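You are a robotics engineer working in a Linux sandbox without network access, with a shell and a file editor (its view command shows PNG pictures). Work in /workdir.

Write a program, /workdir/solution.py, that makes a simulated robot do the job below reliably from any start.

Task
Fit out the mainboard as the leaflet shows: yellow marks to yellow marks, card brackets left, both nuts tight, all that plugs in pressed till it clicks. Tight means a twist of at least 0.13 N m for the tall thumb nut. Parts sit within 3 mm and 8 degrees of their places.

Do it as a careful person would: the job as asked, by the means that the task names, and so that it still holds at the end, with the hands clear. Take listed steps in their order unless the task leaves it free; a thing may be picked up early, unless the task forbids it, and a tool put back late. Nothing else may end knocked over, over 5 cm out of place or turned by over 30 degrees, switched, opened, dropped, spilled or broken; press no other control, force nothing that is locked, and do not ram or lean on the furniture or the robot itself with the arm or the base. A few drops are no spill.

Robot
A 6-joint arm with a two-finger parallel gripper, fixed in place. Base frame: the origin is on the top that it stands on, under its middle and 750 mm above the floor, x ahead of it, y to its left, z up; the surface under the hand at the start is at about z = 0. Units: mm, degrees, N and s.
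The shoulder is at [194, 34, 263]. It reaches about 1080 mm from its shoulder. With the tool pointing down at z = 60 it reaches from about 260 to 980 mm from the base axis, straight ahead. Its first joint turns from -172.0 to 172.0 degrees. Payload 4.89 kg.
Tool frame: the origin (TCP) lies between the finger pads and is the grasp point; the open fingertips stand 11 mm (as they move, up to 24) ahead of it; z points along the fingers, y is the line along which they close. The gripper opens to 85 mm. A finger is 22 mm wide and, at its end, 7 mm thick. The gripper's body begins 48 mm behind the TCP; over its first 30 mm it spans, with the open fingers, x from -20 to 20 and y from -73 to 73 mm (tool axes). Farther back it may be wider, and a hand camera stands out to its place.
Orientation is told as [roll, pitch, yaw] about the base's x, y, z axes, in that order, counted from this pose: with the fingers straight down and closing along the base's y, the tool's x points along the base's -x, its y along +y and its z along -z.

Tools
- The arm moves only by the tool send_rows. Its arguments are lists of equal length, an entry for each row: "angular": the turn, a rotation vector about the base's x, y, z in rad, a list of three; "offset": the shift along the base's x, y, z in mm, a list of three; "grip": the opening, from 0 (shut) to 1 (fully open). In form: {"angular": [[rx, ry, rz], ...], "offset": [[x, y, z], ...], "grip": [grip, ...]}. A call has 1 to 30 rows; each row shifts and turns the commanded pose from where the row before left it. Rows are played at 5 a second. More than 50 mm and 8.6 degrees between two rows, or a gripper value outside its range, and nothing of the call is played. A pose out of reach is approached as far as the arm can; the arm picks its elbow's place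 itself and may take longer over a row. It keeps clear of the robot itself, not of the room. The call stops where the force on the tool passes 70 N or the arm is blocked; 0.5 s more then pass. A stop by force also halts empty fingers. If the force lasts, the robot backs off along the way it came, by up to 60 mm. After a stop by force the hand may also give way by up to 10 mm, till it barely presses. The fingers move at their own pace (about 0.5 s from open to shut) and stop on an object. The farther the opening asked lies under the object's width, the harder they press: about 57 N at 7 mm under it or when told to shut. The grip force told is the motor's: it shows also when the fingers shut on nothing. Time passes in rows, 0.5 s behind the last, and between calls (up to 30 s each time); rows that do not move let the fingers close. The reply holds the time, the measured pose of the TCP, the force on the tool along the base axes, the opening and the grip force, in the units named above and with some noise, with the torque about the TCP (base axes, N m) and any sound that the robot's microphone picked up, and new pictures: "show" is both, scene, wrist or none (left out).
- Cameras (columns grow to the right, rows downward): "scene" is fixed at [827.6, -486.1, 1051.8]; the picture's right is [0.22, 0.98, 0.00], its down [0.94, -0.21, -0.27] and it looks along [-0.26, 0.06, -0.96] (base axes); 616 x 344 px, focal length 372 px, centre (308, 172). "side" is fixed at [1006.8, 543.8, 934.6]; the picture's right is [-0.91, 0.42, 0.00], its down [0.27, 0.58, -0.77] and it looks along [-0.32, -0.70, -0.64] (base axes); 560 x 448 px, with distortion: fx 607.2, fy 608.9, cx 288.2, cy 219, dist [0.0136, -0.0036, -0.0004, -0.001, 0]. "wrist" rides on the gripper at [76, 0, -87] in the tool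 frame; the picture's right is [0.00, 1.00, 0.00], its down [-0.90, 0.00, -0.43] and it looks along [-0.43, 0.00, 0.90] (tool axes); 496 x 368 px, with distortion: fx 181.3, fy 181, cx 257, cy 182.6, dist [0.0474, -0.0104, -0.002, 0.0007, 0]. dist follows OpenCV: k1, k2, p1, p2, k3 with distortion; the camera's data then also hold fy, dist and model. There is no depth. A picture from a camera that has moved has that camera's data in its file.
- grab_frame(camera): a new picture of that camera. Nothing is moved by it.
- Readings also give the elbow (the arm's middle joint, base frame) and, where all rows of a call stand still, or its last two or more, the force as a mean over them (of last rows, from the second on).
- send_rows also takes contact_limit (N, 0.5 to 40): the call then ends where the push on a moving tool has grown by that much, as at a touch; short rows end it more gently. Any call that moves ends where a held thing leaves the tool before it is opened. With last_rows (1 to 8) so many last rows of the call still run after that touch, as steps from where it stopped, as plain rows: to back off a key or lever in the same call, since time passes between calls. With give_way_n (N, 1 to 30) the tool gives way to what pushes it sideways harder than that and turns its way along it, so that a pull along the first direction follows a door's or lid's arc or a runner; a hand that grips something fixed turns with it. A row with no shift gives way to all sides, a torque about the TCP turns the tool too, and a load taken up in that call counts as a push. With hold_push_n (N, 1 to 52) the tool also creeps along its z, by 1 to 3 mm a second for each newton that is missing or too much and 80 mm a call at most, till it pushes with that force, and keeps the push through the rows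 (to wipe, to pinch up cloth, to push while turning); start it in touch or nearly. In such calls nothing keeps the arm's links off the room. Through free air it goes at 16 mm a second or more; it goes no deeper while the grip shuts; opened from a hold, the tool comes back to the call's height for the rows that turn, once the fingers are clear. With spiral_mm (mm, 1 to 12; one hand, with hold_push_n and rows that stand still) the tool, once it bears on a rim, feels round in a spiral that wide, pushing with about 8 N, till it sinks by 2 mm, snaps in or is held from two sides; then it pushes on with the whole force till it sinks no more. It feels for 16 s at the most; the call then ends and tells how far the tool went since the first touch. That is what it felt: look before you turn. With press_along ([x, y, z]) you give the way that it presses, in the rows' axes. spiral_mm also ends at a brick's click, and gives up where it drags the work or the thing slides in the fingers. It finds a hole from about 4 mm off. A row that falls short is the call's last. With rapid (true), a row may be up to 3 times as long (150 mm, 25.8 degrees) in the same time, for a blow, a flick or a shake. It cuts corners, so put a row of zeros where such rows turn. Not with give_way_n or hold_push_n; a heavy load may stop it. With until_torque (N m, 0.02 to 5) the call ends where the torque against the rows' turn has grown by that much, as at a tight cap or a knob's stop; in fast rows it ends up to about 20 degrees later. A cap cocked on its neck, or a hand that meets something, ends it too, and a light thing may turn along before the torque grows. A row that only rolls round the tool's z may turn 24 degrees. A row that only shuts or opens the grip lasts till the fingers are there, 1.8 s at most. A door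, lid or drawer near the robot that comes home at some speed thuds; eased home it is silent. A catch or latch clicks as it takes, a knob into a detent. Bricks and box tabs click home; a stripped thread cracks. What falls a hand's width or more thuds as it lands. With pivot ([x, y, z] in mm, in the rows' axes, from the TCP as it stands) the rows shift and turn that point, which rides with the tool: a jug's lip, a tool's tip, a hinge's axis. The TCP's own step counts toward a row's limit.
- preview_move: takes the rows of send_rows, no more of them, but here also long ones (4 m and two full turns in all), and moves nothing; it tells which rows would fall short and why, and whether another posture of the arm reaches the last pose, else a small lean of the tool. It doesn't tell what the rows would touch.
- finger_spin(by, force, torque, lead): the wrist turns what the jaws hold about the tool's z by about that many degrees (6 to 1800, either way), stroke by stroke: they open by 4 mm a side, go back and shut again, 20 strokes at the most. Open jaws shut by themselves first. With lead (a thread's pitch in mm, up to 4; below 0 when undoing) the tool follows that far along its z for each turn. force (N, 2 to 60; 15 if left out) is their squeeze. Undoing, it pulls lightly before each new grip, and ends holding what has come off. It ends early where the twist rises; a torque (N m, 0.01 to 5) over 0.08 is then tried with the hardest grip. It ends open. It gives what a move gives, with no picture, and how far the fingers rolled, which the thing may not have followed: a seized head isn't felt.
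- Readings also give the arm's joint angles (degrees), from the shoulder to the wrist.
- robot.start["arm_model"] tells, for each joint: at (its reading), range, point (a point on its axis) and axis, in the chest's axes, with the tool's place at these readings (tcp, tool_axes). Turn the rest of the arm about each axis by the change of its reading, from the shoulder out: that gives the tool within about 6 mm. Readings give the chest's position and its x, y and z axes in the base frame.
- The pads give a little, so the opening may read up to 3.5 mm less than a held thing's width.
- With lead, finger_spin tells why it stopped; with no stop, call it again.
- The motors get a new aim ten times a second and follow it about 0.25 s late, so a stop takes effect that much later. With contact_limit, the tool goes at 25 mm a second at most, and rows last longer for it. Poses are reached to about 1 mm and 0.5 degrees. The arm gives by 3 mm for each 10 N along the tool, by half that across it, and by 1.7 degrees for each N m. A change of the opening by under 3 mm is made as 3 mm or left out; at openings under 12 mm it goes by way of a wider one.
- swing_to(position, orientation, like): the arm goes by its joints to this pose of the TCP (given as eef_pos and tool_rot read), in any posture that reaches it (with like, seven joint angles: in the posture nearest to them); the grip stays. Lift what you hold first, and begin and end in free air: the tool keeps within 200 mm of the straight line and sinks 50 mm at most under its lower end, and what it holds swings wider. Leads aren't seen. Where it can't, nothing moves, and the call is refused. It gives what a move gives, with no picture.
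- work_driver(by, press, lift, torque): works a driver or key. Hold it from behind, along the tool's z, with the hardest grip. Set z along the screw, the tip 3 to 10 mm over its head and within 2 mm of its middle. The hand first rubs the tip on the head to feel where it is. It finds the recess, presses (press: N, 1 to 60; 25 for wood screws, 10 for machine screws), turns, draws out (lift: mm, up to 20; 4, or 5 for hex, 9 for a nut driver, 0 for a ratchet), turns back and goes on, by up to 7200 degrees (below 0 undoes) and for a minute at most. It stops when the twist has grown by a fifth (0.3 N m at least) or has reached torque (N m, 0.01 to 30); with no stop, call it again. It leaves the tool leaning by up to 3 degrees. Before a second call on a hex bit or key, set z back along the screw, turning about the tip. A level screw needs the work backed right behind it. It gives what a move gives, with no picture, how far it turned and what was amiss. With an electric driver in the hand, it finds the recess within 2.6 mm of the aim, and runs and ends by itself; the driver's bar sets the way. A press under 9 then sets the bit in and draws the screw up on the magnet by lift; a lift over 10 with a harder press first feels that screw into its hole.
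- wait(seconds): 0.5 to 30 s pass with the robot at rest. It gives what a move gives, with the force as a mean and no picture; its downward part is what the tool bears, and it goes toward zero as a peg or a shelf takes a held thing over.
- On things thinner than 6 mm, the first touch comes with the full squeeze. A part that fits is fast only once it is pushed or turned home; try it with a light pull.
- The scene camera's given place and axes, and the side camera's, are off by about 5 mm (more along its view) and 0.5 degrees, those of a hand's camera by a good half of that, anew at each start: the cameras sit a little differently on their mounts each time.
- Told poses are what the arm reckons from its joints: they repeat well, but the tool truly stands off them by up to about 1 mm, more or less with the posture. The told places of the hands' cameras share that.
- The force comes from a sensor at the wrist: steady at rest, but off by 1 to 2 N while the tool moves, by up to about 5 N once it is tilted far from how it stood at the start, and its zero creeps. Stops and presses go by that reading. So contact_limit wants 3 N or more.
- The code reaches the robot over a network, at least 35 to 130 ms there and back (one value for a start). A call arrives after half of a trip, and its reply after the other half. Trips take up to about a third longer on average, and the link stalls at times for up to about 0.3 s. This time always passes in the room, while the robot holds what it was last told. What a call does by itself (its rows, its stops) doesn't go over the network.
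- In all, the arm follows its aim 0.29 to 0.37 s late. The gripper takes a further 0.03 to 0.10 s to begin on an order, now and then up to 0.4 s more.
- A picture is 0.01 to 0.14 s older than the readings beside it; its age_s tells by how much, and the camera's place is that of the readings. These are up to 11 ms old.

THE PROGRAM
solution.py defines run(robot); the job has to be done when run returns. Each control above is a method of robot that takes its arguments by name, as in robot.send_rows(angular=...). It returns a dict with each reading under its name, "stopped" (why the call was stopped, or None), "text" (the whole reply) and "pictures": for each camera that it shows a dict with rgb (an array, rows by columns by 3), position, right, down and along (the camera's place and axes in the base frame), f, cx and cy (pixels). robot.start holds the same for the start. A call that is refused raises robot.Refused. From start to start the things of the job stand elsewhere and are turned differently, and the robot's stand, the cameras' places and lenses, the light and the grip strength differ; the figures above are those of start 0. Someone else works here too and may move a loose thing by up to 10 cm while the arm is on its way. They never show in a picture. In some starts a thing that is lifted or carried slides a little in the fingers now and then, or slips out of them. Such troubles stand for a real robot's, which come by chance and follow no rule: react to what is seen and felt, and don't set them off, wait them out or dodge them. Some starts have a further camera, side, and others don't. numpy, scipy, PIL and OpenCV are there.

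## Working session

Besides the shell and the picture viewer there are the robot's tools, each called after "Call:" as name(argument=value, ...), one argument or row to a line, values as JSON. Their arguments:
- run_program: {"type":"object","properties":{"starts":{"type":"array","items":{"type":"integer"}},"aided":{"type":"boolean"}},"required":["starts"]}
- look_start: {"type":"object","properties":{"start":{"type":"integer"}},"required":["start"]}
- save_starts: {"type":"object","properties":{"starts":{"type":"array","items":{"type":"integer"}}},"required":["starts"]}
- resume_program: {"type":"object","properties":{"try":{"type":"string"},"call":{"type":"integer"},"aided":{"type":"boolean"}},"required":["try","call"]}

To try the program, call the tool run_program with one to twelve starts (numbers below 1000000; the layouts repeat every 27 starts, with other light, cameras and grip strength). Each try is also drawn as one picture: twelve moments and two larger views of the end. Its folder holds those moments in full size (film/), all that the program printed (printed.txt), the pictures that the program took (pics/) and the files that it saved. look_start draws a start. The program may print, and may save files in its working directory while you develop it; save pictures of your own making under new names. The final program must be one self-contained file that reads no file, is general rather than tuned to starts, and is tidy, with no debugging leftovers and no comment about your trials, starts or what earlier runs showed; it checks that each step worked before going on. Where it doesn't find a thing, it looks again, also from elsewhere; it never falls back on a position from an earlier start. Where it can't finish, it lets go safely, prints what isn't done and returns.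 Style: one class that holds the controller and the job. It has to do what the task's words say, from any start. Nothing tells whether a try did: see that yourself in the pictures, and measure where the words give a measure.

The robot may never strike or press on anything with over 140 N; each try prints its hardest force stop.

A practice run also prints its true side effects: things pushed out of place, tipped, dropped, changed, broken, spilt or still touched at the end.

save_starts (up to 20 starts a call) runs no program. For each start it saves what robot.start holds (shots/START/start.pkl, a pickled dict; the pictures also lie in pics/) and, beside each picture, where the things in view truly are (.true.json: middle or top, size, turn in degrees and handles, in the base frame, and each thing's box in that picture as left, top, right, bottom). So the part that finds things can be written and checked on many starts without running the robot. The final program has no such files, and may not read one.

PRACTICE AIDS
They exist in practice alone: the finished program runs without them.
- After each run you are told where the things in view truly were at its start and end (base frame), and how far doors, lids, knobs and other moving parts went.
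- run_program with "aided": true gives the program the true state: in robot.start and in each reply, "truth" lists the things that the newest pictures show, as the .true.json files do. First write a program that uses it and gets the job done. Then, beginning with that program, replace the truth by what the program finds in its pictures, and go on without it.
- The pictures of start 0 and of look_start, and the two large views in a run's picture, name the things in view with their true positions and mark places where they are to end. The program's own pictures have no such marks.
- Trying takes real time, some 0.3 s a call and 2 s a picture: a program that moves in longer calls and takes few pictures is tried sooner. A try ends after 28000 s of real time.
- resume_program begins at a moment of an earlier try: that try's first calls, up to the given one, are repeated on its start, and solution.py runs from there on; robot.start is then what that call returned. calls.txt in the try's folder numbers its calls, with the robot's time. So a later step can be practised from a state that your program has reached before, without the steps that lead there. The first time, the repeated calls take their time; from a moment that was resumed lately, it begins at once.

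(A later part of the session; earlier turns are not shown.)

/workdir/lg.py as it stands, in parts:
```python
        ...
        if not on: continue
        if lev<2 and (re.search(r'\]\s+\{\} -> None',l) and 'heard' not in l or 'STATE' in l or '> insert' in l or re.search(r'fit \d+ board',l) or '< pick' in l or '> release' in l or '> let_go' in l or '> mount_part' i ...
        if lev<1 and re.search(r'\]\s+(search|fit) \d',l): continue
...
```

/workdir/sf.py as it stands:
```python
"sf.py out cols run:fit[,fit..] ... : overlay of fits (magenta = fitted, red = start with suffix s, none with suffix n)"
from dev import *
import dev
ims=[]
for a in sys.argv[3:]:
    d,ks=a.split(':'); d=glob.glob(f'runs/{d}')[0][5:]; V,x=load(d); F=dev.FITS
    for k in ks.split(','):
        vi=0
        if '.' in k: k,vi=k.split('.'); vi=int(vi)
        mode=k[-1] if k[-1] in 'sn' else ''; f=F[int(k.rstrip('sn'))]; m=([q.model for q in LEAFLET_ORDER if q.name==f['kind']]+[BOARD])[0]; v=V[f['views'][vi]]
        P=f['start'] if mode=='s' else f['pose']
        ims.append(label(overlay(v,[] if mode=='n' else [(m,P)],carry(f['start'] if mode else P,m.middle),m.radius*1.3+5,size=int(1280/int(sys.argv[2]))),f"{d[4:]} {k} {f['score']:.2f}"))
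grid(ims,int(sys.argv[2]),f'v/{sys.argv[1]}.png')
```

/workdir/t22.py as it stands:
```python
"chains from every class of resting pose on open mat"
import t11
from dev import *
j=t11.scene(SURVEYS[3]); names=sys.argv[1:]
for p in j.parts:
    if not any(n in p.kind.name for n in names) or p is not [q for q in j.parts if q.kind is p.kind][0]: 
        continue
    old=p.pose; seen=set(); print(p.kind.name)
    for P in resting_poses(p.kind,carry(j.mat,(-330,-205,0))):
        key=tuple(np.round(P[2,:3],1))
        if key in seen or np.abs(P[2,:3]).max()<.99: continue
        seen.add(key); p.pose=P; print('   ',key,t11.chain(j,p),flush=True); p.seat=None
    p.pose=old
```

Call:
run_program(
  starts=[3,5,12,101],
  aided=true,
)

```text
start 3: the program ran to its end; ended at 1427 s after 445 calls; force stops 1, the hardest at 104 N; side effects: none; picture: runs/014_start3/film.png
truly, at the start (base frame, mm): mainboard middle [586.0, -429.0, 28.0], turned -91.0 degrees; processor middle [711.0, -729.0, 26.0], turned -180.0 degrees; socket frame middle [711.0, -670.0, 27.0], turned 90.0 degrees; heat sink middle [781.0, -490.0, 22.0], turned -180.0 degrees; spacer middle [523.0, -208.0, 13.0], turned -156.0 degrees; spacer middle [800.0, -282.0, 13.0], turned -42.0 degrees; memory stick middle [551.0, -157.0, 32.0], turned 90.0 degrees; memory stick middle [551.0, -119.0, 32.0], turned 90.0 degrees; memory stick middle [551.0, -81.0, 32.0], turned 90.0 degrees; memory stick middle [551.0, -43.0, 32.0], turned 90.0 degrees; graphics card middle [496.0, -701.0, 52.0], turned 90.0 degrees; sound card middle [552.0, -713.0, 52.0], turned 90.0 degrees; network card middle [607.0, -733.0, 52.0], turned 90.0 degrees; beeper middle [778.0, 26.0, 13.0], turned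 154.0 degrees; power switch middle [767.0, -53.0, 13.0], turned 118.0 degrees; boot stick middle [686.0, -85.0, 36.0], turned 90.0 degrees
truly, at the end (base frame, mm): mainboard middle [586.0, -429.0, 28.0], turned -91.0 degrees; processor middle [642.0, -430.0, 28.0], turned -91.0 degrees; socket frame middle [641.0, -429.0, 26.0], turned -91.0 degrees; heat sink middle [641.0, -430.0, 46.0], turned -91.0 degrees; spacer middle [591.0, -429.0, 29.0], turned 157.0 degrees; spacer middle [694.0, -431.0, 29.0], turned 75.0 degrees; memory stick middle [635.0, -372.0, 41.0], turned -91.0 degrees; memory stick middle [636.0, -346.0, 41.0], turned -91.0 degrees; memory stick middle [633.0, -488.0, 41.0], turned -91.0 degrees; memory stick middle [632.0, -514.0, 41.0], turned -91.0 degrees; graphics card middle [541.0, -384.0, 61.0], turned -91.0 degrees; sound card middle [502.0, -371.0, 61.0], turned -91.0 degrees; network card middle [475.0, -351.0, 61.0], turned -91.0 degrees; beeper middle [481.0, -499.0, 33.0], turned 86.0 degrees; power switch middle [480.0, -531.0, 35.0], turned 89.0 degrees; boot stick middle [526.0, -534.0, 45.0], turned -91.0 degrees

start 5: the program ran to its end; ended at 1476 s after 431 calls; force stops 0; side effects: none; picture: runs/014_start5/film.png
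truly, at the start (base frame, mm): mainboard middle [546.0, -400.0, 28.0], turned 90.0 degrees; processor middle [661.0, -729.0, 26.0], turned -180.0 degrees; socket frame middle [661.0, -670.0, 27.0], turned 90.0 degrees; heat sink middle [731.0, -490.0, 22.0], turned -180.0 degrees; spacer middle [740.0, -197.0, 21.0], turned 63.0 degrees; spacer middle [639.0, -237.0, 13.0], turned 84.0 degrees; memory stick middle [501.0, -157.0, 32.0], turned 90.0 degrees; memory stick middle [501.0, -119.0, 32.0], turned 90.0 degrees; memory stick middle [501.0, -81.0, 32.0], turned 90.0 degrees; memory stick middle [501.0, -43.0, 32.0], turned 90.0 degrees; graphics card middle [446.0, -701.0, 52.0], turned 90.0 degrees; sound card middle [502.0, -713.0, 52.0], turned 90.0 degrees; network card middle [557.0, -733.0, 52.0], turned 90.0 degrees; beeper middle [781.0, -72.0, 13.0], turned 53.0 degrees; power switch middle [703.0, 32.0, 13.0], turned 108.0 degrees; boot stick middle [636.0, -85.0, 36.0], turned 90.0 degrees
truly, at the end (base frame, mm): mainboard middle [546.0, -400.0, 28.0], turned 90.0 degrees; processor middle [490.0, -400.0, 28.0], turned 90.0 degrees; socket frame middle [490.0, -400.0, 26.0], turned 89.0 degrees; heat sink middle [490.0, -400.0, 46.0], turned 90.0 degrees; spacer middle [438.0, -399.0, 29.0], turned 34.0 degrees; spacer middle [543.0, -400.0, 29.0], turned 24.0 degrees; memory stick middle [498.0, -458.0, 41.0], turned 90.0 degrees; memory stick middle [498.0, -484.0, 41.0], turned 90.0 degrees; memory stick middle [498.0, -342.0, 41.0], turned 90.0 degrees; memory stick middle [498.0, -316.0, 41.0], turned 90.0 degrees; graphics card middle [592.0, -444.0, 61.0], turned 90.0 degrees; sound card middle [631.0, -457.0, 61.0], turned 90.0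 degrees; network card middle [659.0, -477.0, 61.0], turned 90.0 degrees; beeper middle [652.0, -316.0, 32.0], turned -112.0 degrees; power switch middle [651.0, -297.0, 34.0], turned 90.0 degrees; boot stick middle [605.0, -294.0, 45.0], turned 90.0 degrees
FAILED the beeper could not be fitted: there is no way to take it

start 12: the program ran to its end; ended at 1535 s after 484 calls; force stops 0; side effects: none; picture: runs/014_start12/film.png
truly, at the start (base frame, mm): mainboard middle [486.0, -411.0, 28.0], turned -92.0 degrees; processor middle [611.0, -779.0, 26.0], turned -180.0 degrees; socket frame middle [611.0, -720.0, 27.0], turned 90.0 degrees; heat sink middle [681.0, -540.0, 22.0], turned -180.0 degrees; spacer middle [693.0, -293.0, 21.0], turned 71.0 degrees; spacer middle [733.0, -444.0, 13.0], turned 66.0 degrees; memory stick middle [451.0, -207.0, 32.0], turned 90.0 degrees; memory stick middle [451.0, -169.0, 32.0], turned 90.0 degrees; memory stick middle [451.0, -131.0, 32.0], turned 90.0 degrees; memory stick middle [451.0, -93.0, 32.0], turned 90.0 degrees; graphics card middle [396.0, -751.0, 52.0], turned 90.0 degrees; sound card middle [452.0, -763.0, 52.0], turned 90.0 degrees; network card middle [507.0, -783.0, 52.0], turned 90.0 degrees; beeper middle [651.0, -105.0, 13.0], turned 58.0 degrees; power switch middle [631.0, -62.0, 13.0], turned 86.0 degrees; boot stick middle [586.0, -135.0, 36.0], turned 90.0 degrees
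truly, at the end (base frame, mm): mainboard middle [486.0, -412.0, 28.0], turned -92.0 degrees; processor middle [542.0, -414.0, 28.0], turned -92.0 degrees; socket frame middle [543.0, -414.0, 26.0], turned -92.0 degrees; heat sink middle [543.0, -414.0, 46.0], turned -93.0 degrees; spacer middle [594.0, -415.0, 29.0], turned -21.0 degrees; spacer middle [491.0, -412.0, 29.0], turned -27.0 degrees; memory stick middle [536.0, -355.0, 41.0], turned -92.0 degrees; memory stick middle [537.0, -329.0, 41.0], turned -92.0 degrees; memory stick middle [532.0, -471.0, 41.0], turned -92.0 degrees; memory stick middle [532.0, -497.0, 41.0], turned -92.0 degrees; graphics card middle [442.0, -366.0, 61.0], turned -92.0 degrees; sound card middle [403.0, -353.0, 61.0], turned -92.0 degrees; network card middle [376.0, -332.0, 61.0], turned -92.0 degrees; beeper middle [401.0, -490.0, 30.0], turned 6.0 degrees; power switch middle [379.0, -512.0, 34.0], turned -91.0 degrees; boot stick middle [425.0, -516.0, 45.0], turned -92.0 degrees
FAILED the beeper could not be fitted: there is no way to take it

start 101: the program ran to its end; ended at 1541 s after 409 calls; force stops 0; side effects: none; picture: runs/014_start101/film.png
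truly, at the start (base frame, mm): mainboard middle [546.0, -400.0, 28.0], turned 90.0 degrees; processor middle [661.0, -729.0, 26.0], turned -180.0 degrees; socket frame middle [661.0, -670.0, 27.0], turned 90.0 degrees; heat sink middle [731.0, -490.0, 22.0], turned -180.0 degrees; spacer middle [460.0, -241.0, 13.0], turned -9.0 degrees; spacer middle [419.0, -213.0, 13.0], turned 176.0 degrees; memory stick middle [501.0, -157.0, 32.0], turned 90.0 degrees; memory stick middle [501.0, -119.0, 32.0], turned 90.0 degrees; memory stick middle [501.0, -81.0, 32.0], turned 90.0 degrees; memory stick middle [501.0, -43.0, 32.0], turned 90.0 degrees; graphics card middle [446.0, -701.0, 52.0], turned 90.0 degrees; sound card middle [502.0, -713.0, 52.0], turned 90.0 degrees; network card middle [557.0, -733.0, 52.0], turned 90.0 degrees; beeper middle [607.0, -64.0, 16.0], turned 170.0 degrees; power switch middle [584.0, 52.0, 13.0], turned 151.0 degrees; boot stick middle [636.0, -85.0, 36.0], turned 90.0 degrees
truly, at the end (base frame, mm): mainboard middle [546.0, -400.0, 28.0], turned 90.0 degrees; processor middle [490.0, -400.0, 28.0], turned 90.0 degrees; socket frame middle [490.0, -400.0, 26.0], turned 90.0 degrees; heat sink middle [490.0, -400.0, 46.0], turned 90.0 degrees; spacer middle [541.0, -400.0, 29.0], turned -71.0 degrees; spacer middle [438.0, -400.0, 29.0], turned 135.0 degrees; memory stick middle [498.0, -458.0, 42.0], turned 90.0 degrees; memory stick middle [498.0, -484.0, 41.0], turned 90.0 degrees; memory stick middle [498.0, -342.0, 42.0], turned 90.0 degrees; memory stick middle [498.0, -316.0, 41.0], turned 90.0 degrees; graphics card middle [592.0, -444.0, 61.0], turned 90.0 degrees; sound card middle [601.0, -585.0, 23.0], turned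 97.0 degrees; network card middle [659.0, -476.0, 61.0], turned 90.0 degrees; beeper middle [650.0, -328.0, 33.0], turned -89.0 degrees; power switch middle [650.0, -296.0, 34.0], turned 90.0 degrees; boot stick middle [604.0, -293.0, 45.0], turned 90.0 degrees
FAILED the coin cell could not be fitted: there is no way to take it
FAILED the sound card could not be fitted: there is no way to take it
```

```bash
cd /workdir; cat tmp/t22.txt | sed 's/np.float64//g; s/  */ /g'; for s in 3 5 12 101; do echo == $s; grep -E 'SETBACK|=====|REFUSED|Traceback' runs/014_start$s/log.txt | sed 's/\[\([0-9]*\) \([0-9]*\)s\] =====/|\1,\2s/; s/\[[0-9]* [0-9]*s\] SETBACK/!/' | cut -c1-70 | tr '\n' ' '; echo; done
```

```text
processor
 ((0.0), (0.0), (1.0)) process L0 S0[21>21 r-0.0,1.1 a4 6s] S0[21>21 r-0.0,1.1 a4 5s] S0[21>21 r-0.0,1.1 a4 6s] S0[21>21 r-0.0,1.1 a4 6s] S0[21>21 r-0.0,1.1 a4 6s]
 ((-0.0), (0.0), (-1.0)) process L180 S180[21>21 r-0.0,1.1 a16 2s] M[21>21 r-0.0,2.1 a4 0s]
socket frame
 ((0.0), (0.0), (1.0)) socket L0 M[21>21 r1.4,1.4 a38 0s]
heat sink
 ((0.0), (0.0), (1.0)) heat si L0 M[21>21 r21.0,19.1 a308 0s]
 ((-0.0), (0.0), (-1.0)) heat si L180 S90[51>39 r1.8,51.8 a212 1s] S0[45>45 r51.7,4.7 a479 0s] M[0>0 r7.5,18.2 a374 0s]
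fan
 ((0.0), (0.0), (1.0)) fan L0 M[21>21 r9.1,63.0 a214 0s]
 ((-0.0), (0.0), (-1.0)) fan L180 S180[27>27 r1.0,1.0 a347 9s] S180[39>39 r2.6,2.7 a186 2s] S180[39>39 r2.6,2.7 a186 2s] S180[39>39 r2.6,2.7 a186 2s] S180[39>39 r2.6,2.7 a186 4s]
memory stick
 ((-1.0), (0.0), (0.0)) memory L90 S90[21>21 r1.0,1.0 a10 362s] S90[18>18 r1.0,1.0 a12 297s] S90[18>18 r1.0,1.0 a12 385s] S90[9>9 r1.0,1.0 a22 422s] S90[9>9 r1.0,1.0 a22 487s]
 ((1.0), (0.0), (0.0)) memory L90 S90[39>51 r1.0,56.5 a7 1s] M[51>39 r56.4,15.0 a243 1s]
== 3
|45,150s processor |59,179s spacer ! stopped in row 11: the held thing left the tool; the commanded pose  |96,272s spacer |106,298s socket frame |118,325s heat sink |133,370s thumb nut ! stopped in row 3: the held thing left the tool; the commanded pose i |173,609s thumb nut |212,840s fan |225,869s memory stick |243,909s memory stick |255,942s memory stick |270,990s memory stick |283,1023s coin cell |300,1072s chipset cooler |314,1103s boot stick |326,1139s power switch |349,1200s beeper |395,1319s graphics card |408,1348s sound card |430,1394s network card 
== 5
|45,152s processor |59,180s spacer |71,208s spacer |82,240s socket frame |94,265s heat sink |105,289s thumb nut |131,491s thumb nut |157,695s fan |170,732s memory stick |182,762s memory stick |196,803s memory stick |208,832s memory stick |220,861s coin cell |237,906s chipset cooler |251,933s boot stick |266,964s power switch |291,1022s beeper ! it did not stay where it was put ! it is not home ! there is no way to take it ! there is no way to take it ! there is no way to take it ! there is no way to take it ! the beeper could not be fitted: there is no way to take it |374,1349s graphics card |398,1396s sound card |414,1428s network card 
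== 12
|45,139s processor |58,166s spacer |71,196s spacer |84,231s socket frame |94,254s heat sink |106,285s thumb nut |133,492s thumb nut |163,708s fan |174,739s memory stick |186,770s memory stick |198,806s memory stick |210,840s memory stick |222,878s coin cell |237,924s chipset cooler |252,956s boot stick |268,1005s power switch |293,1071s beeper ! it is not home ! it is not home ! it is not home ! there is no way to take it ! there is no way to take it ! the beeper could not be fitted: there is no way to take it |427,1404s graphics card |452,1460s sound card |467,1491s network card 
== 101
|48,148s processor |63,177s spacer |76,208s spacer |86,230s socket frame |97,254s heat sink |107,276s thumb nut |137,479s thumb nut ! it is not where it was |170,692s fan |181,720s memory stick |191,751s memory stick |203,782s memory stick |213,810s memory stick |231,845s coin cell ! stopped in row 10: the held thing left the tool; the commanded pose  ! there is no way to take it ! there is no way to take it ! there is no way to take it ! there is no way to take it ! there is no way to take it ! the coin cell could not be fitted: there is no way to take it |269,1096s chipset cooler |280,1120s boot stick |292,1147s power switch |317,1203s beeper ! it is not where it was |350,1282s graphics card |372,1327s sound card ! stopped in row 12: the held thing left the tool; the commanded pose  ! there is no way to take it ! there is no way to take it ! there is no way to take it ! there is no way to take it ! there is no way to take it ! the sound card could not be fitted: there is no way to take it |392,1513s network card 
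```

View /workdir/runs/014_start3/film.png

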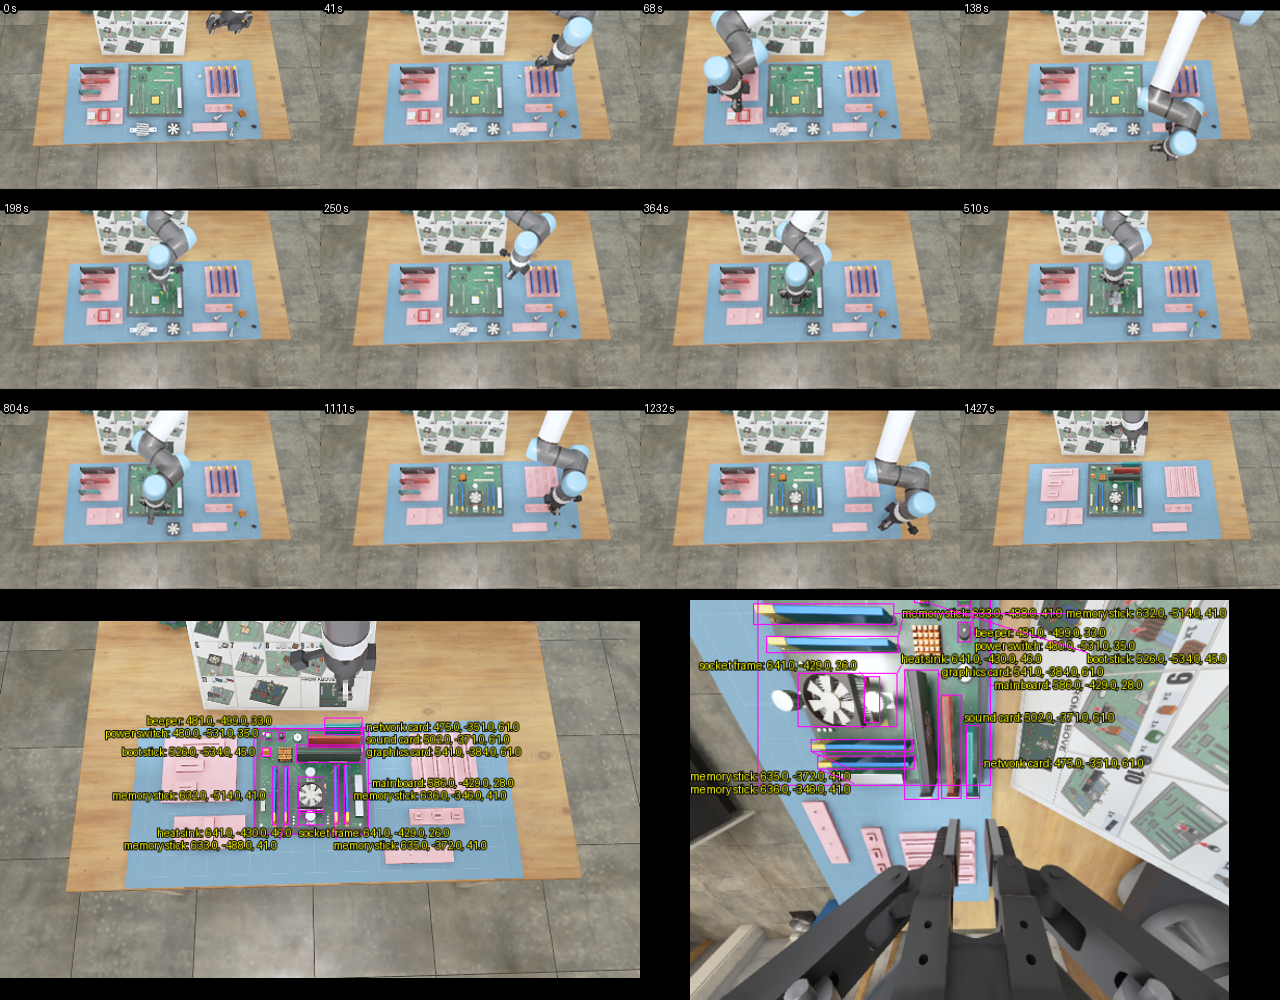

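```bash
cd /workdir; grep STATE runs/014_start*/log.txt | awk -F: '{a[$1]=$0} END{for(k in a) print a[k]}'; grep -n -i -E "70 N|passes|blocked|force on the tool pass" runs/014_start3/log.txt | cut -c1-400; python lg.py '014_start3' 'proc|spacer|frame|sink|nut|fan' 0
```

```text
runs/014_start5/log.txt:[430 1474s] STATE 430 wall 2969s cpu 265s
runs/014_start3/log.txt:[444 1425s] STATE 444 wall 2881s cpu 116s
runs/014_start12/log.txt:[483 1533s] STATE 483 wall 3308s cpu 174s
runs/014_start101/log.txt:[408 1540s] STATE 408 wall 4086s cpu 1324s
789:[394 1318s]     {'hold_push_n': 50.4} -> stopped in row 7: the force on the tool passed its limit at 104 N (the readings are from after the stop); the commanded pose is now the measured one [480.1, -498.5, 67.2] F [0.1, -0.2, 2.1] T [0.05, -0.04, 0.0] w 0.0 {'mean force': [-3.54, 7.93, 34.58], "joints allow a turn about the tool's z of": [140.0, -200.0], 'heard': 'snap', 'stops so far': '1, th
##### 014_start3
45 ===== processor
45 > pick processor at [-329. -115.2 20.] lean 0 tilt 24 area 10 room 6.8
50 inhand 62 processor v [42] s0.71 n264 [0,0.1,0,0,0,-0.1] lean 0.4
52 < line_up [-0.5 0 5.0] [-0.1 -0.2 0.1]
53 touch [-0.5 -0.1 1.1] [-0.1 -0.2 0.1] F [0.6,-0.7,1.3] w 37.6
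55 > press_home seat z 25.5 top+tip 53.65
57 touch [641.8,-429.5,54.1] F [0.2,0,0.9] w 0
58 < press_home height 0.5 cl False
59 < sits True cl False TE [1.4 -0.8 0.3] tilt 0 yaw -91.0 (est -91)
59 ===== spacer
59 > pick spacer at [191.8 73. 6.9] lean 1 tilt 3 area 54 room 3.4
64 {} -> stopped in row 11: the held thing left the tool [-10.3 30.3 36.5] [0.3 0.1 11.9] F [0,0.4,0.1] w 5.6
64 SETBACK stopped in row 11: the held thing left the tool
66 > find_again spacer
70 > inspect spacer at [26. 71.2 23.3] lean 92
73 < inspect True lean 88 TE [0.2 -0.8 -0.2] tilt 90 yaw -125.0 (est -40)
73 > pick spacer at [25.8 71.1 23.2] lean 88 tilt 55 area 24 room 1.0
77 > set_down at [155. 70. 3.6] lean 0 w 12.8
79 inhand 74 spacer v [53] s0.70 n64 [0,0,0,0.1,0,0] lean 0.2
81 {cl: 3.5} -> TOUCH [-64.6 183.8 -13.9] [-0.2 -0.2 -179.1] F [-0.1,0.7,1.2] w 12.8
83 > inspect spacer at [154.6 70.4 9.3] lean 0 K
86 < inspect True lean 0 TE [0.3 -1. 0.5] tilt 180 yaw -23.0 (est 90)
86 > pick spacer at [155. 71.1 6.6] lean 0 tilt 0 area 60 room 3.1
91 inhand 77 spacer v [58] s0.65 n62 [-0.1,0.1,0,0,0,0] lean 0.1
92 < line_up [0 -0.1 29.1] [-0.1 -0.1 0.3]
93 touch [0.4 -0.1 -0.1] [-0.1 -0.1 0.3] F [0.4,0.5,0.9] w 13.3
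96 < sits True cl False TE [1. -0.8 -0.2] tilt 180 yaw 157.0 (est -91)
96 ===== spacer
96 > pick spacer at [117.9 -204. 7.] lean 0 tilt 0 area 60 room 3.5
101 inhand 82 spacer v [61] s0.65 n63 [-0.1,0.2,-0.1,0,0,0] lean 0.2
102 < line_up [0.2 0 30] [0. -0.2 -0.]
103 touch [0 0 0.4] [0. -0.2 -0.] F [0.2,0.3,0.9] w 13.3
106 < sits True cl False TE [0.2 0. -0.2] tilt 0 yaw 75.0 (est 119)
106 ===== socket frame
106 > pick socket frame at [-270.1 -115.1 21.5] lean 0 tilt 9 area 73 room 8.7
111 inhand 87 socket frame v [64] s0.67 n421 [-0.5,0.2,0.4,0,0.3,0] lean 0.4
114 < line_up [0.1 0 10.4] [0 -0.1 -0.1]
115 touch [0.3 0 0.3] [0 -0.1 -0.1] F [0.2,0.5,0.6] w 56.4
118 < sits True cl False TE [-0.1 0.3 0.1] tilt 0 yaw -91.0 (est -91)
118 ===== heat sink
118 > pick heat sink at [-90.1 -185.5 15.5] lean 2 tilt 2 area 374 room 19.5
123 inhand 92 heat sink v [67] s0.65 n325 [0,0.1,0,0.1,0,-0.4] lean 0.2
127 < line_up [0 0 16.0] [0.1 -0.3 0.2]
128 touch [0.3 -0.4 1.6] [0.1 -0.3 0.2] F [0,-0.7,-1.7] w 56.4
129 {push: 7.4,sp: 3} [-0.7 -0.2 0] [-1.2 -0.7 -0.] F [20,-1.0,1.9] w 55.9
133 < sits True cl False TE [-0.8 -0.7 0.2] tilt 0 yaw -91.0 (est -91)
133 ===== thumb nut
133 > pick thumb nut at [260.7 -137.5 10.6] lean 89 tilt 46 area 62 room 1.2
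137 {} -> stopped in row 3: the held thing left the tool [740,-158.8,71.3] F [-0.2,2.1,-0.3] w 13.3
137 SETBACK stopped in row 3: the held thing left the tool
139 > find_again thumb nut
143 > inspect thumb nut at [250. -123. 10.2] lean 89
146 < inspect True lean 90
146 > pick thumb nut at [250.4 -122.8 10.6] lean 90 tilt 47 area 62 room 1.2
150 > set_down at [180. -130. 0.] lean 0 w 21.6
152 inhand 102 thumb nut v [78] s0.67 n110 [0,0.4,-0.8,-1.3,0.2,0] lean 1.2
154 {cl: 3.5} -> TOUCH [720.6,-240.3,47.5] F [0.1,1.4,1.0] w 21.2
156 > inspect thumb nut at [179.6 -130.2 20.] lean 0 K
159 < inspect True lean 0
159 > pick thumb nut at [179.8 -130.6 20.1] lean 0 tilt 0 area 105 room 31.4
164 inhand 105 thumb nut v [83] s0.65 n97 [-0.3,0.1,-0.2,-0.1,-0.3,0] lean 0.5
165 < line_up [-0.2 -0.2 13.9] [0.1 0 -0.]
166 touch [0 -0.6 4.3] [0. 0.1 -0.] F [0.5,-0.2,0.6] w 21.2
167 finger_spin {'by': 1800,'force': 15,'torque': 0.2,'lead': 0.8} [0.9 -0.7 2.5] [0.4 0.4 -179.9] F [0.3,0.2,0] w 31.6 'fingers rolled': 1080,'strokes': 7
167 clock: 510.4 | eef_pos: [590.1,-428.6,90.8] | tool_rot: [-0.3,0.7,160.1] | wrist_force: [0.3,0.2,0] | mean force: [0.2,0,0] | ft_torque: [0,0,0] | grip_width: 31.6 | grip_force: 0.1 | joint angles
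169 finger_spin {'by': 1800,'force': 15,'torque': 0.2,'lead': 0.8} [-0.4 -0.4 -0.9] [-1.7 0.8 -179.4] F [0.2,0,-0.4] w 31.6 'fingers rolled': 900,'strokes': 6
169 clock: 571.5 | eef_pos: [589.9,-428.5,87.3] | tool_rot: [-0.1,-0.7,160.6] | wrist_force: [0.2,0,-0.4] | mean force: [0.1,0,-0.3] | ft_torque: [0,0,0] | grip_width: 31.6 | grip_force: 0.1 | joint a
171 finger_spin {'by': 1800,'force': 15,'torque': 0.2,'lead': 0.8} -> the twist at the wrist rose to the torque asked for [0 -0.6 1.7] [-0.6 -1.3 -17.4] F [0.3,0.1,0.2] w 31.6 'fingers rolled': 181.0,
171 clock: 605.9 | eef_pos: [589.2,-428.2,90] | tool_rot: [0.1,-0.9,-37.4] | wrist_force: [0.3,0.1,0.2] | mean force: [0.5,0.1,0] | ft_torque: [0,0,0] | grip_width: 31.6 | grip_force: 0 | joint angles
171 < tighten 2161.0
173 ===== thumb nut
173 > pick thumb nut at [317.7 -208.7 10.6] lean 89 tilt 15 area 108 room 1.2
177 > set_down at [174.7 -110.2 10.9] lean 90 w 21.6
178 inhand 108 thumb nut v [85] s0.52 n135 [0.9,0.4,0,-0.1,0.5,0] lean 90.6
180 {cl: 3.5} -> TOUCH [738.2,-216.3,36.5] F [-0.2,0.2,0.6] w 21.6
182 > inspect thumb nut at [179.7 -130.7 10.8] lean 90 K
185 < inspect True lean 89
185 > pick thumb nut at [182.5 -129.5 10.6] lean 89 tilt 44 area 107 room 0.9
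189 > set_down at [180. -130. 0.] lean 0 w 20.7
190 inhand 111 thumb nut v [90] s0.67 n104 [-0.3,-0.5,-1.1,0,0,0] lean 0.2
192 {cl: 3.5} -> TOUCH [721.9,-232.6,48.3] F [0.7,0.8,1.1] w 20.7
194 > inspect thumb nut at [180. -129.6 20.1] lean 0 K
197 < inspect True lean 0
197 > pick thumb nut at [180.5 -129.7 20.2] lean 0 tilt 0 area 105 room 31.6
202 inhand 114 thumb nut v [95] s0.68 n97 [-0.2,0.3,-0.2,-0.1,-0.2,0] lean 0.5
204 < line_up [-0.3 0.1 13.8] [0. -0.3 0.1]
205 touch [0.1 0.1 3.9] [0. -0.3 0.1] F [0.1,0,0.4] w 21.2
206 finger_spin {'by': 1800,'force': 15,'torque': 0.2,'lead': 0.8} [-0.5 0 1.9] [0. 0.7 -170.3] F [-0.1,0,0] w 31.6 'fingers rolled': 1070,'strokes': 7
206 clock: 742.4 | eef_pos: [692.7,-430.1,90.9] | tool_rot: [-0.4,0.4,165.1] | wrist_force: [-0.1,0,0] | mean force: [0.3,-0.2,0] | ft_torque: [0,0,0] | grip_width: 31.6 | grip_force: 0.1 | joint angl
208 finger_spin {'by': 1800,'force': 15,'torque': 0.2,'lead': 0.8} [-0.7 0 -0.3] [-0.9 0 -169.5] F [0.5,-0.1,-0.1] w 31.6 'fingers rolled': 900,'strokes': 6
208 clock: 803.8 | eef_pos: [693.0,-429.7,88.6] | tool_rot: [0.3,0,165.9] | wrist_force: [0.5,-0.1,-0.1] | mean force: [0.1,0,0] | ft_torque: [0,0,0] | grip_width: 31.6 | grip_force: 0 | joint angles:
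210 finger_spin {'by': 1800,'force': 15,'torque': 0.2,'lead': 0.8} -> the twist at the wrist rose to the torque asked for [0.1 0 1.9] [-0.6 -0.9 -13.9] F [-0.1,-0.3,0.1] w 31.6 'fingers rolled': 199.0
210 clock: 837.4 | eef_pos: [693.6,-430.1,90.9] | tool_rot: [0,-0.5,-38.5] | wrist_force: [-0.1,-0.3,0.1] | mean force: [0,-0.1,0] | ft_torque: [0,0,0] | grip_width: 31.6 | grip_force: 0 | joint angle
210 < tighten 2169.0
212 ===== fan
212 > pick fan at [50.2 -185.5 9.2] lean 1 tilt 1 area 286 room 12.1
218 inhand 117 fan v [97] s0.74 n311 [-0.7,0.1,-5.1,0,-0.1,0] lean 0.2
221 < line_up [0.3 -0.1 9.1] [0. -0.2 0.3]
222 touch [0.3 0 4.0] [0.1 -0.2 0.3] F [0.4,0.3,-0.9] w 59.7
223 {push: 8.9,sp: 3} -> SANK [0.8 0.1 0] [0 -0.1 -0.] F [0.4,0,1.5] w 59.7 HEARD: 'snap'
```

```bash
cd /workdir; sed -i "s/if lev<2 and (re.search/if lev<2 and (l.split('] ',1)[-1].startswith('clock') or re.search/" lg.py; python lg.py '014_start3' 'cell|beeper' 0; python lg.py '014_start5' 'cell|beeper' 0;  python lg.py '014_start12' 'cell|beeper' 0
```

```text
##### 014_start3
283 ===== coin cell
283 > pick coin cell at [-208.2 -115.5 19.5] lean 1 tilt 9 area 20 room 4.0
288 inhand 132 coin cell v [107] s0.34 n68 [0,0,0,0,0,0] lean 0.2
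292 < line_up [-0.1 0.1 6.7] [-0.3 -0.1 -0.1]
293 touch [0.5 -0.2 3.7] [-0.2 -0.2 -0.1] F [0.8,0.1,1.1] w 19.6
295 > press_home seat z 24.6 top+tip 51.70
297 touch [480.5,-458.0,53.8] F [0.5,-0.4,1.7] w 0
298 {push: 30.4} [480.7,-458.2,52.3] F [-5.2,5.0,29.2] w 0 HEARD: 'snap'
300 < press_home height 0.9 cl True
349 ===== beeper
349 > pick beeper at [425.4 -181.7 7.2] lean 90 tilt 45 area 62 room 0.9
353 > set_down at [380. -160. -0.] lean 0 w 14.5
355 inhand 147 beeper v [120] s0.63 n61 [0,0,-4.6,0.2,-0.3,0] lean 0.3
357 {cl: 3.5} -> TOUCH [769.9,-6.8,35.3] F [0.1,-0.2,0.3] w 14.5
359 > inspect beeper at [379.9 -159.4 9.8] lean 0 K
367 < inspect True lean 0 TE [-0.1 -0.9 1.2] tilt 0 yaw 31.0 (est 37)
367 > pick beeper at [380.8 -159.4 9.9] lean 0 tilt 12 area 59 room 14.4
372 inhand 151 beeper v [128] s0.51 n56 [0,0,-2.5,0,0,0] lean 0.4
376 < line_up [-0.2 0 8.8] [0.1 -0.2 -0.1]
377 touch [0.2 -0.4 3.5] [0.1 -0.2 -0.1] F [1.1,0,-0.3] w 14.8
378 {push: 9.8,sp: 3} -> SANK [-0.8 0.9 3.4] [-0.8 -0.6 0.4] F [-0.7,1.6,1.9] w 14.8
379 {push: 30.8} [0 -0.6 1.8] [-0.8 -0.6 0.5] F [-3.5,7.9,28.2] w 14.8
381 {cl: 3.5} -> TOUCH [0.1 -0.5 1.9] [-0.8 -0.6 0.5] F [0,0.1,1.1] w 14.8
383 {cl: 3.5} -> TOUCH [0 -0.5 1.9] [-0.7 -0.7 0.5] F [1.0,0.7,0.9] w 14.8
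384 < is_caught True
385 {push: 42.8} [1.6 -2.6 -5.7] [-0.9 -0.8 0.6] F [-0.2,5.0,31.0] w 14.8
388 > press_home seat z 23.1 top+tip 67.70
390 touch [480.2,-497.9,73.0] F [0.1,0.2,1.1] w 0
391 {push: 30.4} [481.1,-498.6,73.0] F [-3.1,6.6,30.1] w 0
393 touch [480.5,-498.2,73.1] F [0.2,-0.2,1.8] w 0
394 {push: 50.4} -> stopped in row 7: the force on the tool passed its limit at 104 N (the readings are from after the stop) [480.1,-498.5,67.2] F [0.1,-0.2,2.1] w 0 HEARD: 'snap','stops so far': '1,t
395 < press_home height -0.5 cl True
##### 014_start5
220 ===== coin cell
220 > pick coin cell at [-208.1 -115.2 20.] lean 0 tilt 0 area 24 room 4.0
225 inhand 132 coin cell v [81] s0.48 n71 [-0.2,-0.1,0.2,0,0,0] lean 0.2
229 < line_up [0.2 0.6 6.6] [0 -0.5 0.2]
230 touch [0.4 0.7 4.2] [0 -0.5 0.2] F [1.0,0.2,1.2] w 19.4
232 > press_home seat z 24.9 top+tip 52.00
234 touch [648.8,-369.3,54.4] F [1.1,0.5,1.2] w 0
235 {push: 30.4} [648.9,-369.4,52.8] F [-7.4,7.0,30] w 0 HEARD: 'snap'
237 < press_home height 1.1 cl True
291 ===== beeper
291 > pick beeper at [327.2 -235.3 7.2] lean 91 tilt 49 area 62 room 0.9
295 > set_down at [380. -160. 0.2] lean 0 w 14.8
297 inhand 147 beeper v [94] s0.76 n41 [1.0,0.4,-13.1,1.5,-4.2,0] lean 4.3
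299 {cl: 3.5} [689.5,-26.6,40.1] F [1.6,0.3,-0.7] w 14.8
301 > inspect beeper at [380. -159.9 4.4] lean 0 K
304 < inspect False
304 SETBACK it did not stay where it was put
305 > find_again beeper
309 > inspect beeper at [378.9 -158. 10.6] lean 2
317 < inspect True lean 2 TE [0.5 0.5 0.4] tilt 0 yaw -150 (est -154)
317 > pick beeper at [379.1 -158. 10.5] lean 2 tilt 2 area 69 room 14.6
323 inhand 155 beeper v [109] s0.44 n65 [0,0,-3.5,0,0,0] lean 0.3
324 < line_up [0.2 0 8.9] [-0.2 0.1 -0.2]
325 touch [0.6 -0.1 2.4] [-0.2 0.1 -0.2] F [1.0,0.4,1.0] w 14.8
326 {push: 30.6} [0.2 -0.3 2.0] [-0.4 0.2 -0.2] F [-7.2,7.3,29.9] w 14.8
328 {push: 42.6} [0.4 -1.5 -6.7] [-0.5 0.1 0.2] F [-6.7,5.1,31.8] w 14.4
331 > press_home seat z 23.4 top+tip 68.00
333 {cl: 4} [649.4,-329.4,63.9] F [0.7,-0.4,0.3] w 0
334 < press_home height -4.1 cl False
334 > inspect beeper at [71.6 -104. 27.6] lean 0 K
337 < inspect False
337 SETBACK it is not home
338 > find_again beeper
357 > inspect beeper at [-43. 71.8 24.1] lean 82
360 < inspect False
360 > inspect beeper at [-21.4 95.1 39.9] lean 92
363 < inspect False
363 > inspect beeper at [-42.8 75.3 34.8] lean 26
366 < inspect False
366 > inspect beeper at [-39.1 61. 25.6] lean 36
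369 < inspect True lean 60 TE [157.7 127.4 -2.4] tilt 104 yaw -112.0 (est -176)
369 SETBACK there is no way to take it
370 SETBACK there is no way to take it
371 SETBACK there is no way to take it
372 SETBACK there is no way to take it
373 SETBACK the beeper could not be fitted: there is no way to take it
##### 014_start12
222 ===== coin cell
222 > pick coin cell at [-208.4 -115.2 20.2] lean 0 tilt 9 area 20 room 4.0
227 inhand 120 coin cell v [81] s0.52 n72 [0,-0.1,0,0,0,0] lean 0.1
229 < line_up [-0.4 0.3 6.6] [0 0.1 0.1]
230 touch [0 0 3.0] [0. 0.1 0.] F [-0.1,2.3,0.6] w 19.6
232 > press_home seat z 25.3 top+tip 52.40
234 touch [381.7,-439.0,54.8] F [-0.3,1.0,0.4] w 0
235 {push: 29.4} [381.9,-439.1,53.4] F [-4.2,9.8,28.5] w 0 HEARD: 'snap'
237 < press_home height 1.3 cl True
293 ===== beeper
293 > pick beeper at [345. -155.3 7.2] lean 91 tilt 49 area 62 room 0.9
297 > set_down at [380. -160. 0.2] lean 0 w 14.8
299 inhand 135 beeper v [94] s0.67 n50 [-0.7,-0.3,-0.3,0.1,-0.3,0] lean 0.4
301 {cl: 3.5} -> TOUCH [640,-76.3,32.6] F [-1.3,1.6,0.2] w 14.8
303 > inspect beeper at [379.8 -160.2 9.4] lean 0 K
311 < inspect True lean 2 TE [-0.4 -0.3 0.2] tilt 0 yaw -149.0 (est -160)
311 > pick beeper at [379.1 -160.5 10.3] lean 2 tilt 13 area 59 room 14.2
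316 inhand 139 beeper v [102] s0.55 n58 [0,0,0,-0.1,-0.1,0] lean 0.1
317 < line_up [0 0 8.2] [0.1 0.1 -0.2]
318 touch [-0.2 0 4.7] [0.1 0.1 -0.2] F [-0.7,1.9,-0.3] w 14.8
319 {push: 9.5,sp: 3} -> SANK [-0.1 0 4.8] [-0.4 -0.8 -0.2] F [-0.1,1.1,1.5] w 14.8
320 {push: 30.5} [0.2 -0.4 3.8] [-0.1 -0.7 -0.2] F [-3.4,8.6,27.8] w 14.8
322 {cl: 3.5} -> TOUCH [0.2 -0.4 3.9] [-0.4 -0.5 -0.1] F [-0.1,2.3,4.1] w 14.8
324 {cl: 3.5} -> TOUCH [0.2 -0.4 3.8] [0.1 -0.9 -0.3] F [-0.9,2.6,3.2] w 14.8
325 < is_caught True
326 {push: 42.5} [1.3 -1.8 -3.7] [-0.5 -0.7 -0.2] F [-0.2,6.9,31.1] w 14.8
329 > press_home seat z 23.8 top+tip 68.40
331 touch [380.5,-479.5,74.1] F [0.3,1.3,0.9] w 0
332 {push: 29.6} [380.7,-479.7,73.8] F [-3.3,9.2,30.4] w 0
334 touch [380.8,-479.6,74.1] F [0.3,1.3,1.3] w 0
335 {push: 49.6} [380.9,-479.9,73.6] F [-3.4,12.7,49.6] w 0
337 touch [380.8,-479.6,74.0] F [0.1,1.0,1.7] w 0
338 {push: 49.6} [380.9,-480,73.6] F [-3.2,11.9,47.5] w 0
340 < press_home height 5.6 cl False
340 > inspect beeper at [-29.1 116.4 27.5] lean 0 K
346 < inspect True lean 1 TE [-0.3 -0.1 -0.1] tilt 0 yaw -82.0 (est -30)
346 SETBACK it is not home
347 > pick beeper at [-29.6 116.6 32.4] lean 1 tilt 13 area 59 room 2.0
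352 inhand 144 beeper v [110] s0.55 n67 [0,0,0,0,0,0] lean 0.4
355 < line_up [-0.1 -0.5 8.8] [-0.3 -0.2 0.1]
356 touch [-0.1 -0.5 5.1] [-0.3 -0.2 0.1] F [-0.5,1.5,0.3] w 14.8
357 {push: 9.3,sp: 3} -> SANK [-0.1 -0.3 5.2] [-0.6 -1. 0.7] F [1.6,0.4,0.4] w 14.8
358 {push: 30.3} [0.7 -1.2 3.9] [-0.3 -1. 0.8] F [-2.0,7.8,29.4] w 14.8
360 {cl: 3.5} -> TOUCH [0.8 -1.2 3.9] [-0.5 -1. 0.7] F [-0.1,1.9,2.4] w 14.8
362 {cl: 3.5} -> TOUCH [0.7 -1.2 3.9] [-0.6 -0.9 0.7] F [0.3,1.9,2.7] w 14.8
363 < is_caught True
364 {push: 42.3} [1.3 -1.6 -3.5] [-0.3 -1.2 0.7] F [-0.2,7.1,31.7] w 14.8
367 > press_home seat z 23.8 top+tip 68.40
369 touch [380.9,-480,75.1] F [-0.5,1.3,0.5] w 0
370 {push: 29.9} [381.3,-482.8,74.7] F [-3.0,3.6,30.1] w 0
372 touch [380.9,-480.4,75.2] F [0.2,1.6,0.8] w 0
373 {push: 49.9} [381.8,-486.6,74.4] F [-2.3,-3.1,48.3] w 0
375 touch [381.1,-481.2,75.5] F [-1.1,0.4,1.3] w 0
376 {push: 49.9} [381.5,-486.3,74.5] F [-2.7,-1.5,48.2] w 0
378 < press_home height 6.7 cl False
378 > inspect beeper at [-29.8 116.3 27.5] lean 0 K
384 < inspect True lean 1 TE [-0.4 0.3 -0.] tilt 2 yaw -145.0 (est -102)
384 SETBACK it is not home
385 > pick beeper at [-30. 116.5 33.3] lean 1 tilt 13 area 59 room 5.4
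390 inhand 150 beeper v [118] s0.63 n57 [0,0,-1.5,0,0,0] lean 0.3
392 < line_up [-0.3 0.1 8.1] [-0.3 -0.1 -0.2]
393 touch [0.1 0 5.0] [-0.3 -0.1 -0.2] F [0.2,0.9,-0.5] w 14.8
394 {push: 8.8,sp: 3} -> SANK [0.1 -0.1 3.8] [-0.4 0.7 -0.2] F [-1.2,-0.2,0.3] w 14.8
395 {push: 29.8} [0.9 -1.2 3.1] [-0.3 0.7 -0.1] F [-3.3,4.1,26.5] w 14.8
397 {cl: 3.5} -> TOUCH [0.9 -1.1 3.1] [-0.8 0.9 -0.2] F [-0.1,0.6,0] w 14.8
399 {cl: 3.5} -> TOUCH [0.8 -1.2 3.3] [-0.4 0.4 -0.2] F [0.9,2.5,-0.5] w 14.8
400 < is_caught True
401 {push: 41.8} [3.2 -4.8 -3.8] [-0.8 0.6 -0.2] F [1.9,-0.1,30.8] w 14.8
404 > press_home seat z 23.8 top+tip 68.40
406 touch [380.7,-479.9,76.3] F [-0.1,1.1,0.7] w 0
407 {push: 29.7} [381.5,-486.1,73.7] F [0.4,-10.4,27.0] w 0
409 touch [381.2,-482.9,75.5] F [0.6,0.4,1.2] w 0
410 {push: 49.7} [381.2,-482.8,53.9] F [-5.8,12.5,45.5] w 0
412 {cl: 4} [381.2,-482.7,59.9] F [-1.0,1.8,-1.3] w 0
413 < press_home height -8.5 cl False
413 > inspect beeper at [-29.5 116.5 27.5] lean 0 K
416 < inspect False
416 SETBACK it is not home
417 > find_again beeper
421 > inspect beeper at [-40.1 94.9 23.1] lean 90
424 < inspect True lean 91 TE [-0.4 0.4 -0.4] tilt 91 yaw 6.0 (est 6)
424 SETBACK there is no way to take it
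425 SETBACK there is no way to take it
426 SETBACK the beeper could not be fitted: there is no way to take it
```

```bash
cd /workdir; for s in 3 5 12 101; do python lg.py "014_start$s" 'beeper' 1 | grep -E '#[0-9]|inspect|pick|####' | head -12; done; python lg.py '014_start101' 'beeper' 0 | tail -8;  python lg.py '014*' 'switch' 0 | grep -E 'touch|push|####|inhand'
```

```text
##### 014_start3
349 > pick beeper at [425.4 -181.7 7.2] lean 90 tilt 45 area 62 room 0.9
350 #146 beeper v [119] s0.71 n103 m0.64 e0.26 c0.61 [0.2,0.7,0,0,0,0] lean 89.7
359 > inspect beeper at [379.9 -159.4 9.8] lean 0 K
362 #148 beeper v [121,122,123] s0.70 n348 m0.73 e0.44 c0.61 [0,0.9,0.7,0.7,0.6,0.7] lean 1.0
367 #149 beeper v [121,122,123,124] s0.70 n677 m0.73 e0.41 c0.68 [0,0,-0.6,-0.4,-0.3,7.4] lean 0.4
367 < inspect True lean 0 TE [-0.1 -0.9 1.2] tilt 0 yaw 31.0 (est 37)
367 > pick beeper at [380.8 -159.4 9.9] lean 0 tilt 12 area 59 room 14.4
368 #150 beeper v [127] s0.72 n81 m0.72 e0.41 c0.61 [-0.2,-0.7,0,0,0,0] lean 0.4
##### 014_start5
291 > pick beeper at [327.2 -235.3 7.2] lean 91 tilt 49 area 62 room 0.9
292 #146 beeper v [93] s0.59 n90 m0.68 e0.40 c0.72 [-0.8,1.2,-0.1,0,0,-0.2] lean 91.0
301 > inspect beeper at [380. -159.9 4.4] lean 0 K
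304 #148 beeper v [95,96,97] s0.51 n346 m0.55 e0.29 c0.59 [-3.0,1.7,0.6,1.0,0,0] lean 0.9
304 < inspect False
309 #149 beeper v [98,101,99] s0.42 n184 m0.17 e0.10 c01 [4.6,1.6,-0.7,-0.7,0.6,0] lean 1.0
309 #150 beeper v [98] s0.38 n81 m0.21 e07 c05 [1.3,-3.6,-0.5,-2.1,-2.7,179.9] lean 2.2
309 #151 beeper v [101,98,100] s0.67 n254 m0.68 e0.42 c0.56 [1.0,-1.0,3.0,101.4,-43.8,101.4] lean 1.9
309 > inspect beeper at [378.9 -158. 10.6] lean 2
312 #152 beeper v [102,103,104] s0.64 n348 m0.69 e0.46 c0.58 [-0.1,0.2,-0.3,1.1,1.5,15.0] lean 3.2
317 #153 beeper v [102,103,104,105] s0.62 n725 m0.69 e0.43 c0.66 [0,-0.1,0.2,0,-2.8,55.9] lean 1.8
##### 014_start12
293 > pick beeper at [345. -155.3 7.2] lean 91 tilt 49 area 62 room 0.9
294 #134 beeper v [93] s0.81 n87 m0.81 e0.43 c0.77 [0.8,-1.1,0,0,0,0] lean 91.4
303 > inspect beeper at [379.8 -160.2 9.4] lean 0 K
306 #136 beeper v [95,96,97] s0.70 n339 m0.69 e0.42 c0.53 [0.3,-0.7,1.5,2.0,0,-0.3] lean 1.8
311 #137 beeper v [95,96,97,98] s0.71 n693 m0.72 e0.41 c0.64 [0,0,-0.7,0.7,-5.5,169.7] lean 1.9
311 < inspect True lean 2 TE [-0.4 -0.3 0.2] tilt 0 yaw -149.0 (est -160)
311 > pick beeper at [379.1 -160.5 10.3] lean 2 tilt 13 area 59 room 14.2
312 #138 beeper v [101] s0.65 n82 m0.62 e0.34 c0.50 [-0.3,0,0,0,0,0] lean 1.9
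340 > inspect beeper at [-29.1 116.4 27.5] lean 0 K
343 #141 beeper v [103,104,105] s0.71 n314 m0.64 e0.36 c0.43 [-0.1,-0.4,5.0,-0.7,0.8,0] lean 1.1
346 #142 beeper v [103,104,105,106] s0.71 n537 m0.66 e0.33 c0.57 [0,0,-0.1,0.7,0.8,61.8] lean 1.2
##### 014_start101
317 > pick beeper at [335.8 -59.3 9.] lean 51 tilt 51 area 60 room 0.9
318 #196 beeper v [124] s0.41 n100 m0.40 e0.19 c0.39 [1.3,-1.8,0,0,0,-0.1] lean 50.7
318 > inspect beeper at [335.8 -59.3 9.] lean 51
321 #197 beeper v [125,126,127] s0.42 n376 m0.44 e0.16 c0.58 [0.3,-1.6,-1.4,63.1,5.5,41.8] lean 67.4
321 #198 beeper v [125,126,127] s0.70 n398 m0.64 e0.30 c0.56 [0.5,-1.7,0.5,7.8,-5.0,-13.0] lean 85.9
321 < inspect True lean 86 TE [0.6 0.5 0.6] tilt 85 yaw -129.0 (est 51)
322 > pick beeper at [334. -59.9 7.3] lean 86 tilt 53 area 48 room 1.8
323 #199 beeper v [128] s0.71 n95 m0.60 e0.28 c0.41 [0.5,0,0,0,0,0] lean 85.9
331 > inspect beeper at [380.4 -159.9 9.9] lean 0 K
334 #201 beeper v [130,131,132] s0.66 n341 m0.65 e0.43 c0.43 [-0.6,-0.3,0,1.9,-0.3,0] lean 2.2
337 #202 beeper v [130,131,132,133] s0.65 n689 m0.67 e0.41 c0.57 [0,0,0,-0.3,0.1,0.4] lean 1.8
331 > inspect beeper at [380.4 -159.9 9.9] lean 0 K
337 < inspect True lean 2 TE [0.1 0.5 1.] tilt 0 yaw -178.0 (est 1)
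337 > pick beeper at [380. -159.3 9.9] lean 2 tilt 2 area 69 room 13.9
342 inhand 204 beeper v [137] s0.48 n65 [0,0,0,0,0,0] lean 0
344 < line_up [0.2 0.1 8.6] [0 0 -0.]
345 touch [0.3 0.8 6.1] [0.1 0. -0.] F [0.5,-0.6,0] w 14.8
346 {push: 9.0,sp: 3} -> SANK [0.5 0.5 3.4] [-0.4 -1.3 0.1] F [1.3,-0.7,-0.5] w 14.8
347 {push: 30} [1.0 -0.2 -2.2] [-0.4 -1.1 0.1] F [-9.0,5.6,27.4] w 14.8 HEARD: 'snap'
##### 014_start101
298 inhand 191 power switch v [118] s0.60 n98 [0,0,-0.2,0.3,0,0] lean 0.7
310 inhand 194 power switch v [123] s0.51 n100 [0,-0.1,-1.5,0,-0.1,0] lean 0.3
312 touch [-0.5 0 4.6] [0.3 0. -0.3] F [0,-0.4,0.5] w 16.0
313 {push: 9.1,sp: 3} -> SANK [0.7 0.5 3.7] [-0.1 0.4 -0.3] F [-1.3,-1.4,0.5] w 16.0
314 {push: 30.1} [1.0 0.4 -1.9] [0. 0.5 -0.3] F [-8.3,4.0,29.2] w 16.0 HEARD: 'snap'
##### 014_start12
273 inhand 129 power switch v [87] s0.62 n102 [0,0.2,-1.4,-0.5,0,0] lean 0.4
285 inhand 132 power switch v [92] s0.48 n121 [0.1,0,-0.1,0,0.1,0] lean 0
288 touch [-1.3 0.2 6.1] [0.2 0.3 0.2] F [-2.4,2.6,-1.3] w 16.0
289 {push: 9.0,sp: 3} -> SANK [-0.7 0.1 3.5] [-1.7 -1.7 0.] F [-1.4,0.8,0.2] w 16.0
290 {push: 30} [-0.7 0.2 -0.5] [-1.5 -1.6 0.] F [-5.0,9.5,29.2] w 16.0 HEARD: 'snap'
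##### 014_start3
332 inhand 141 power switch v [113] s0.63 n98 [0,0.2,-1.1,-0.6,0,0] lean 0.6
344 inhand 144 power switch v [118] s0.45 n102 [0.1,0,0,0,0.1,0] lean 0.3
346 touch [0.2 -0.4 4.9] [-0.2 0.2 0.2] F [-0.3,-0.3,-0.3] w 16.0
347 {push: 9.1,sp: 3} -> SANK [0.2 -0.3 0.4] [-0.1 -0.2 0.1] F [1.3,0.1,1.0] w 16.0 HEARD: 'snap'
##### 014_start5
271 inhand 141 power switch v [87] s0.49 n101 [0,-0.3,-0.3,-1.2,0,0] lean 1.3
283 inhand 144 power switch v [92] s0.45 n107 [-0.3,0,-0.2,0,-0.1,0] lean 0.3
286 touch [1.5 0 7.4] [0.4 -0.2 0.] F [2.9,0.4,0.3] w 15.8
287 {push: 9.1,sp: 3} -> SANK [1.5 -0.1 4.7] [0. 0.6 -0.1] F [1.4,-0.1,1.3] w 15.8
288 {push: 30.1} [1.5 0 -0.3] [0. 0.7 -0.1] F [-7.2,6.3,29.5] w 15.8 HEARD: 'snap'
```

```bash
cd /workdir; python sf.py a 6 '014_start12:137n.3,137.3,137n.4,137.4,137n.5,137.5' '014_start3:149n.3,149.3,149n.4,149.4,149n.5,149.5' '014_start5:146n,146,147n,147s,147,148' '014_start12:134n,134,135n,135,139n,139' && echo ok
```

```text
ok
```

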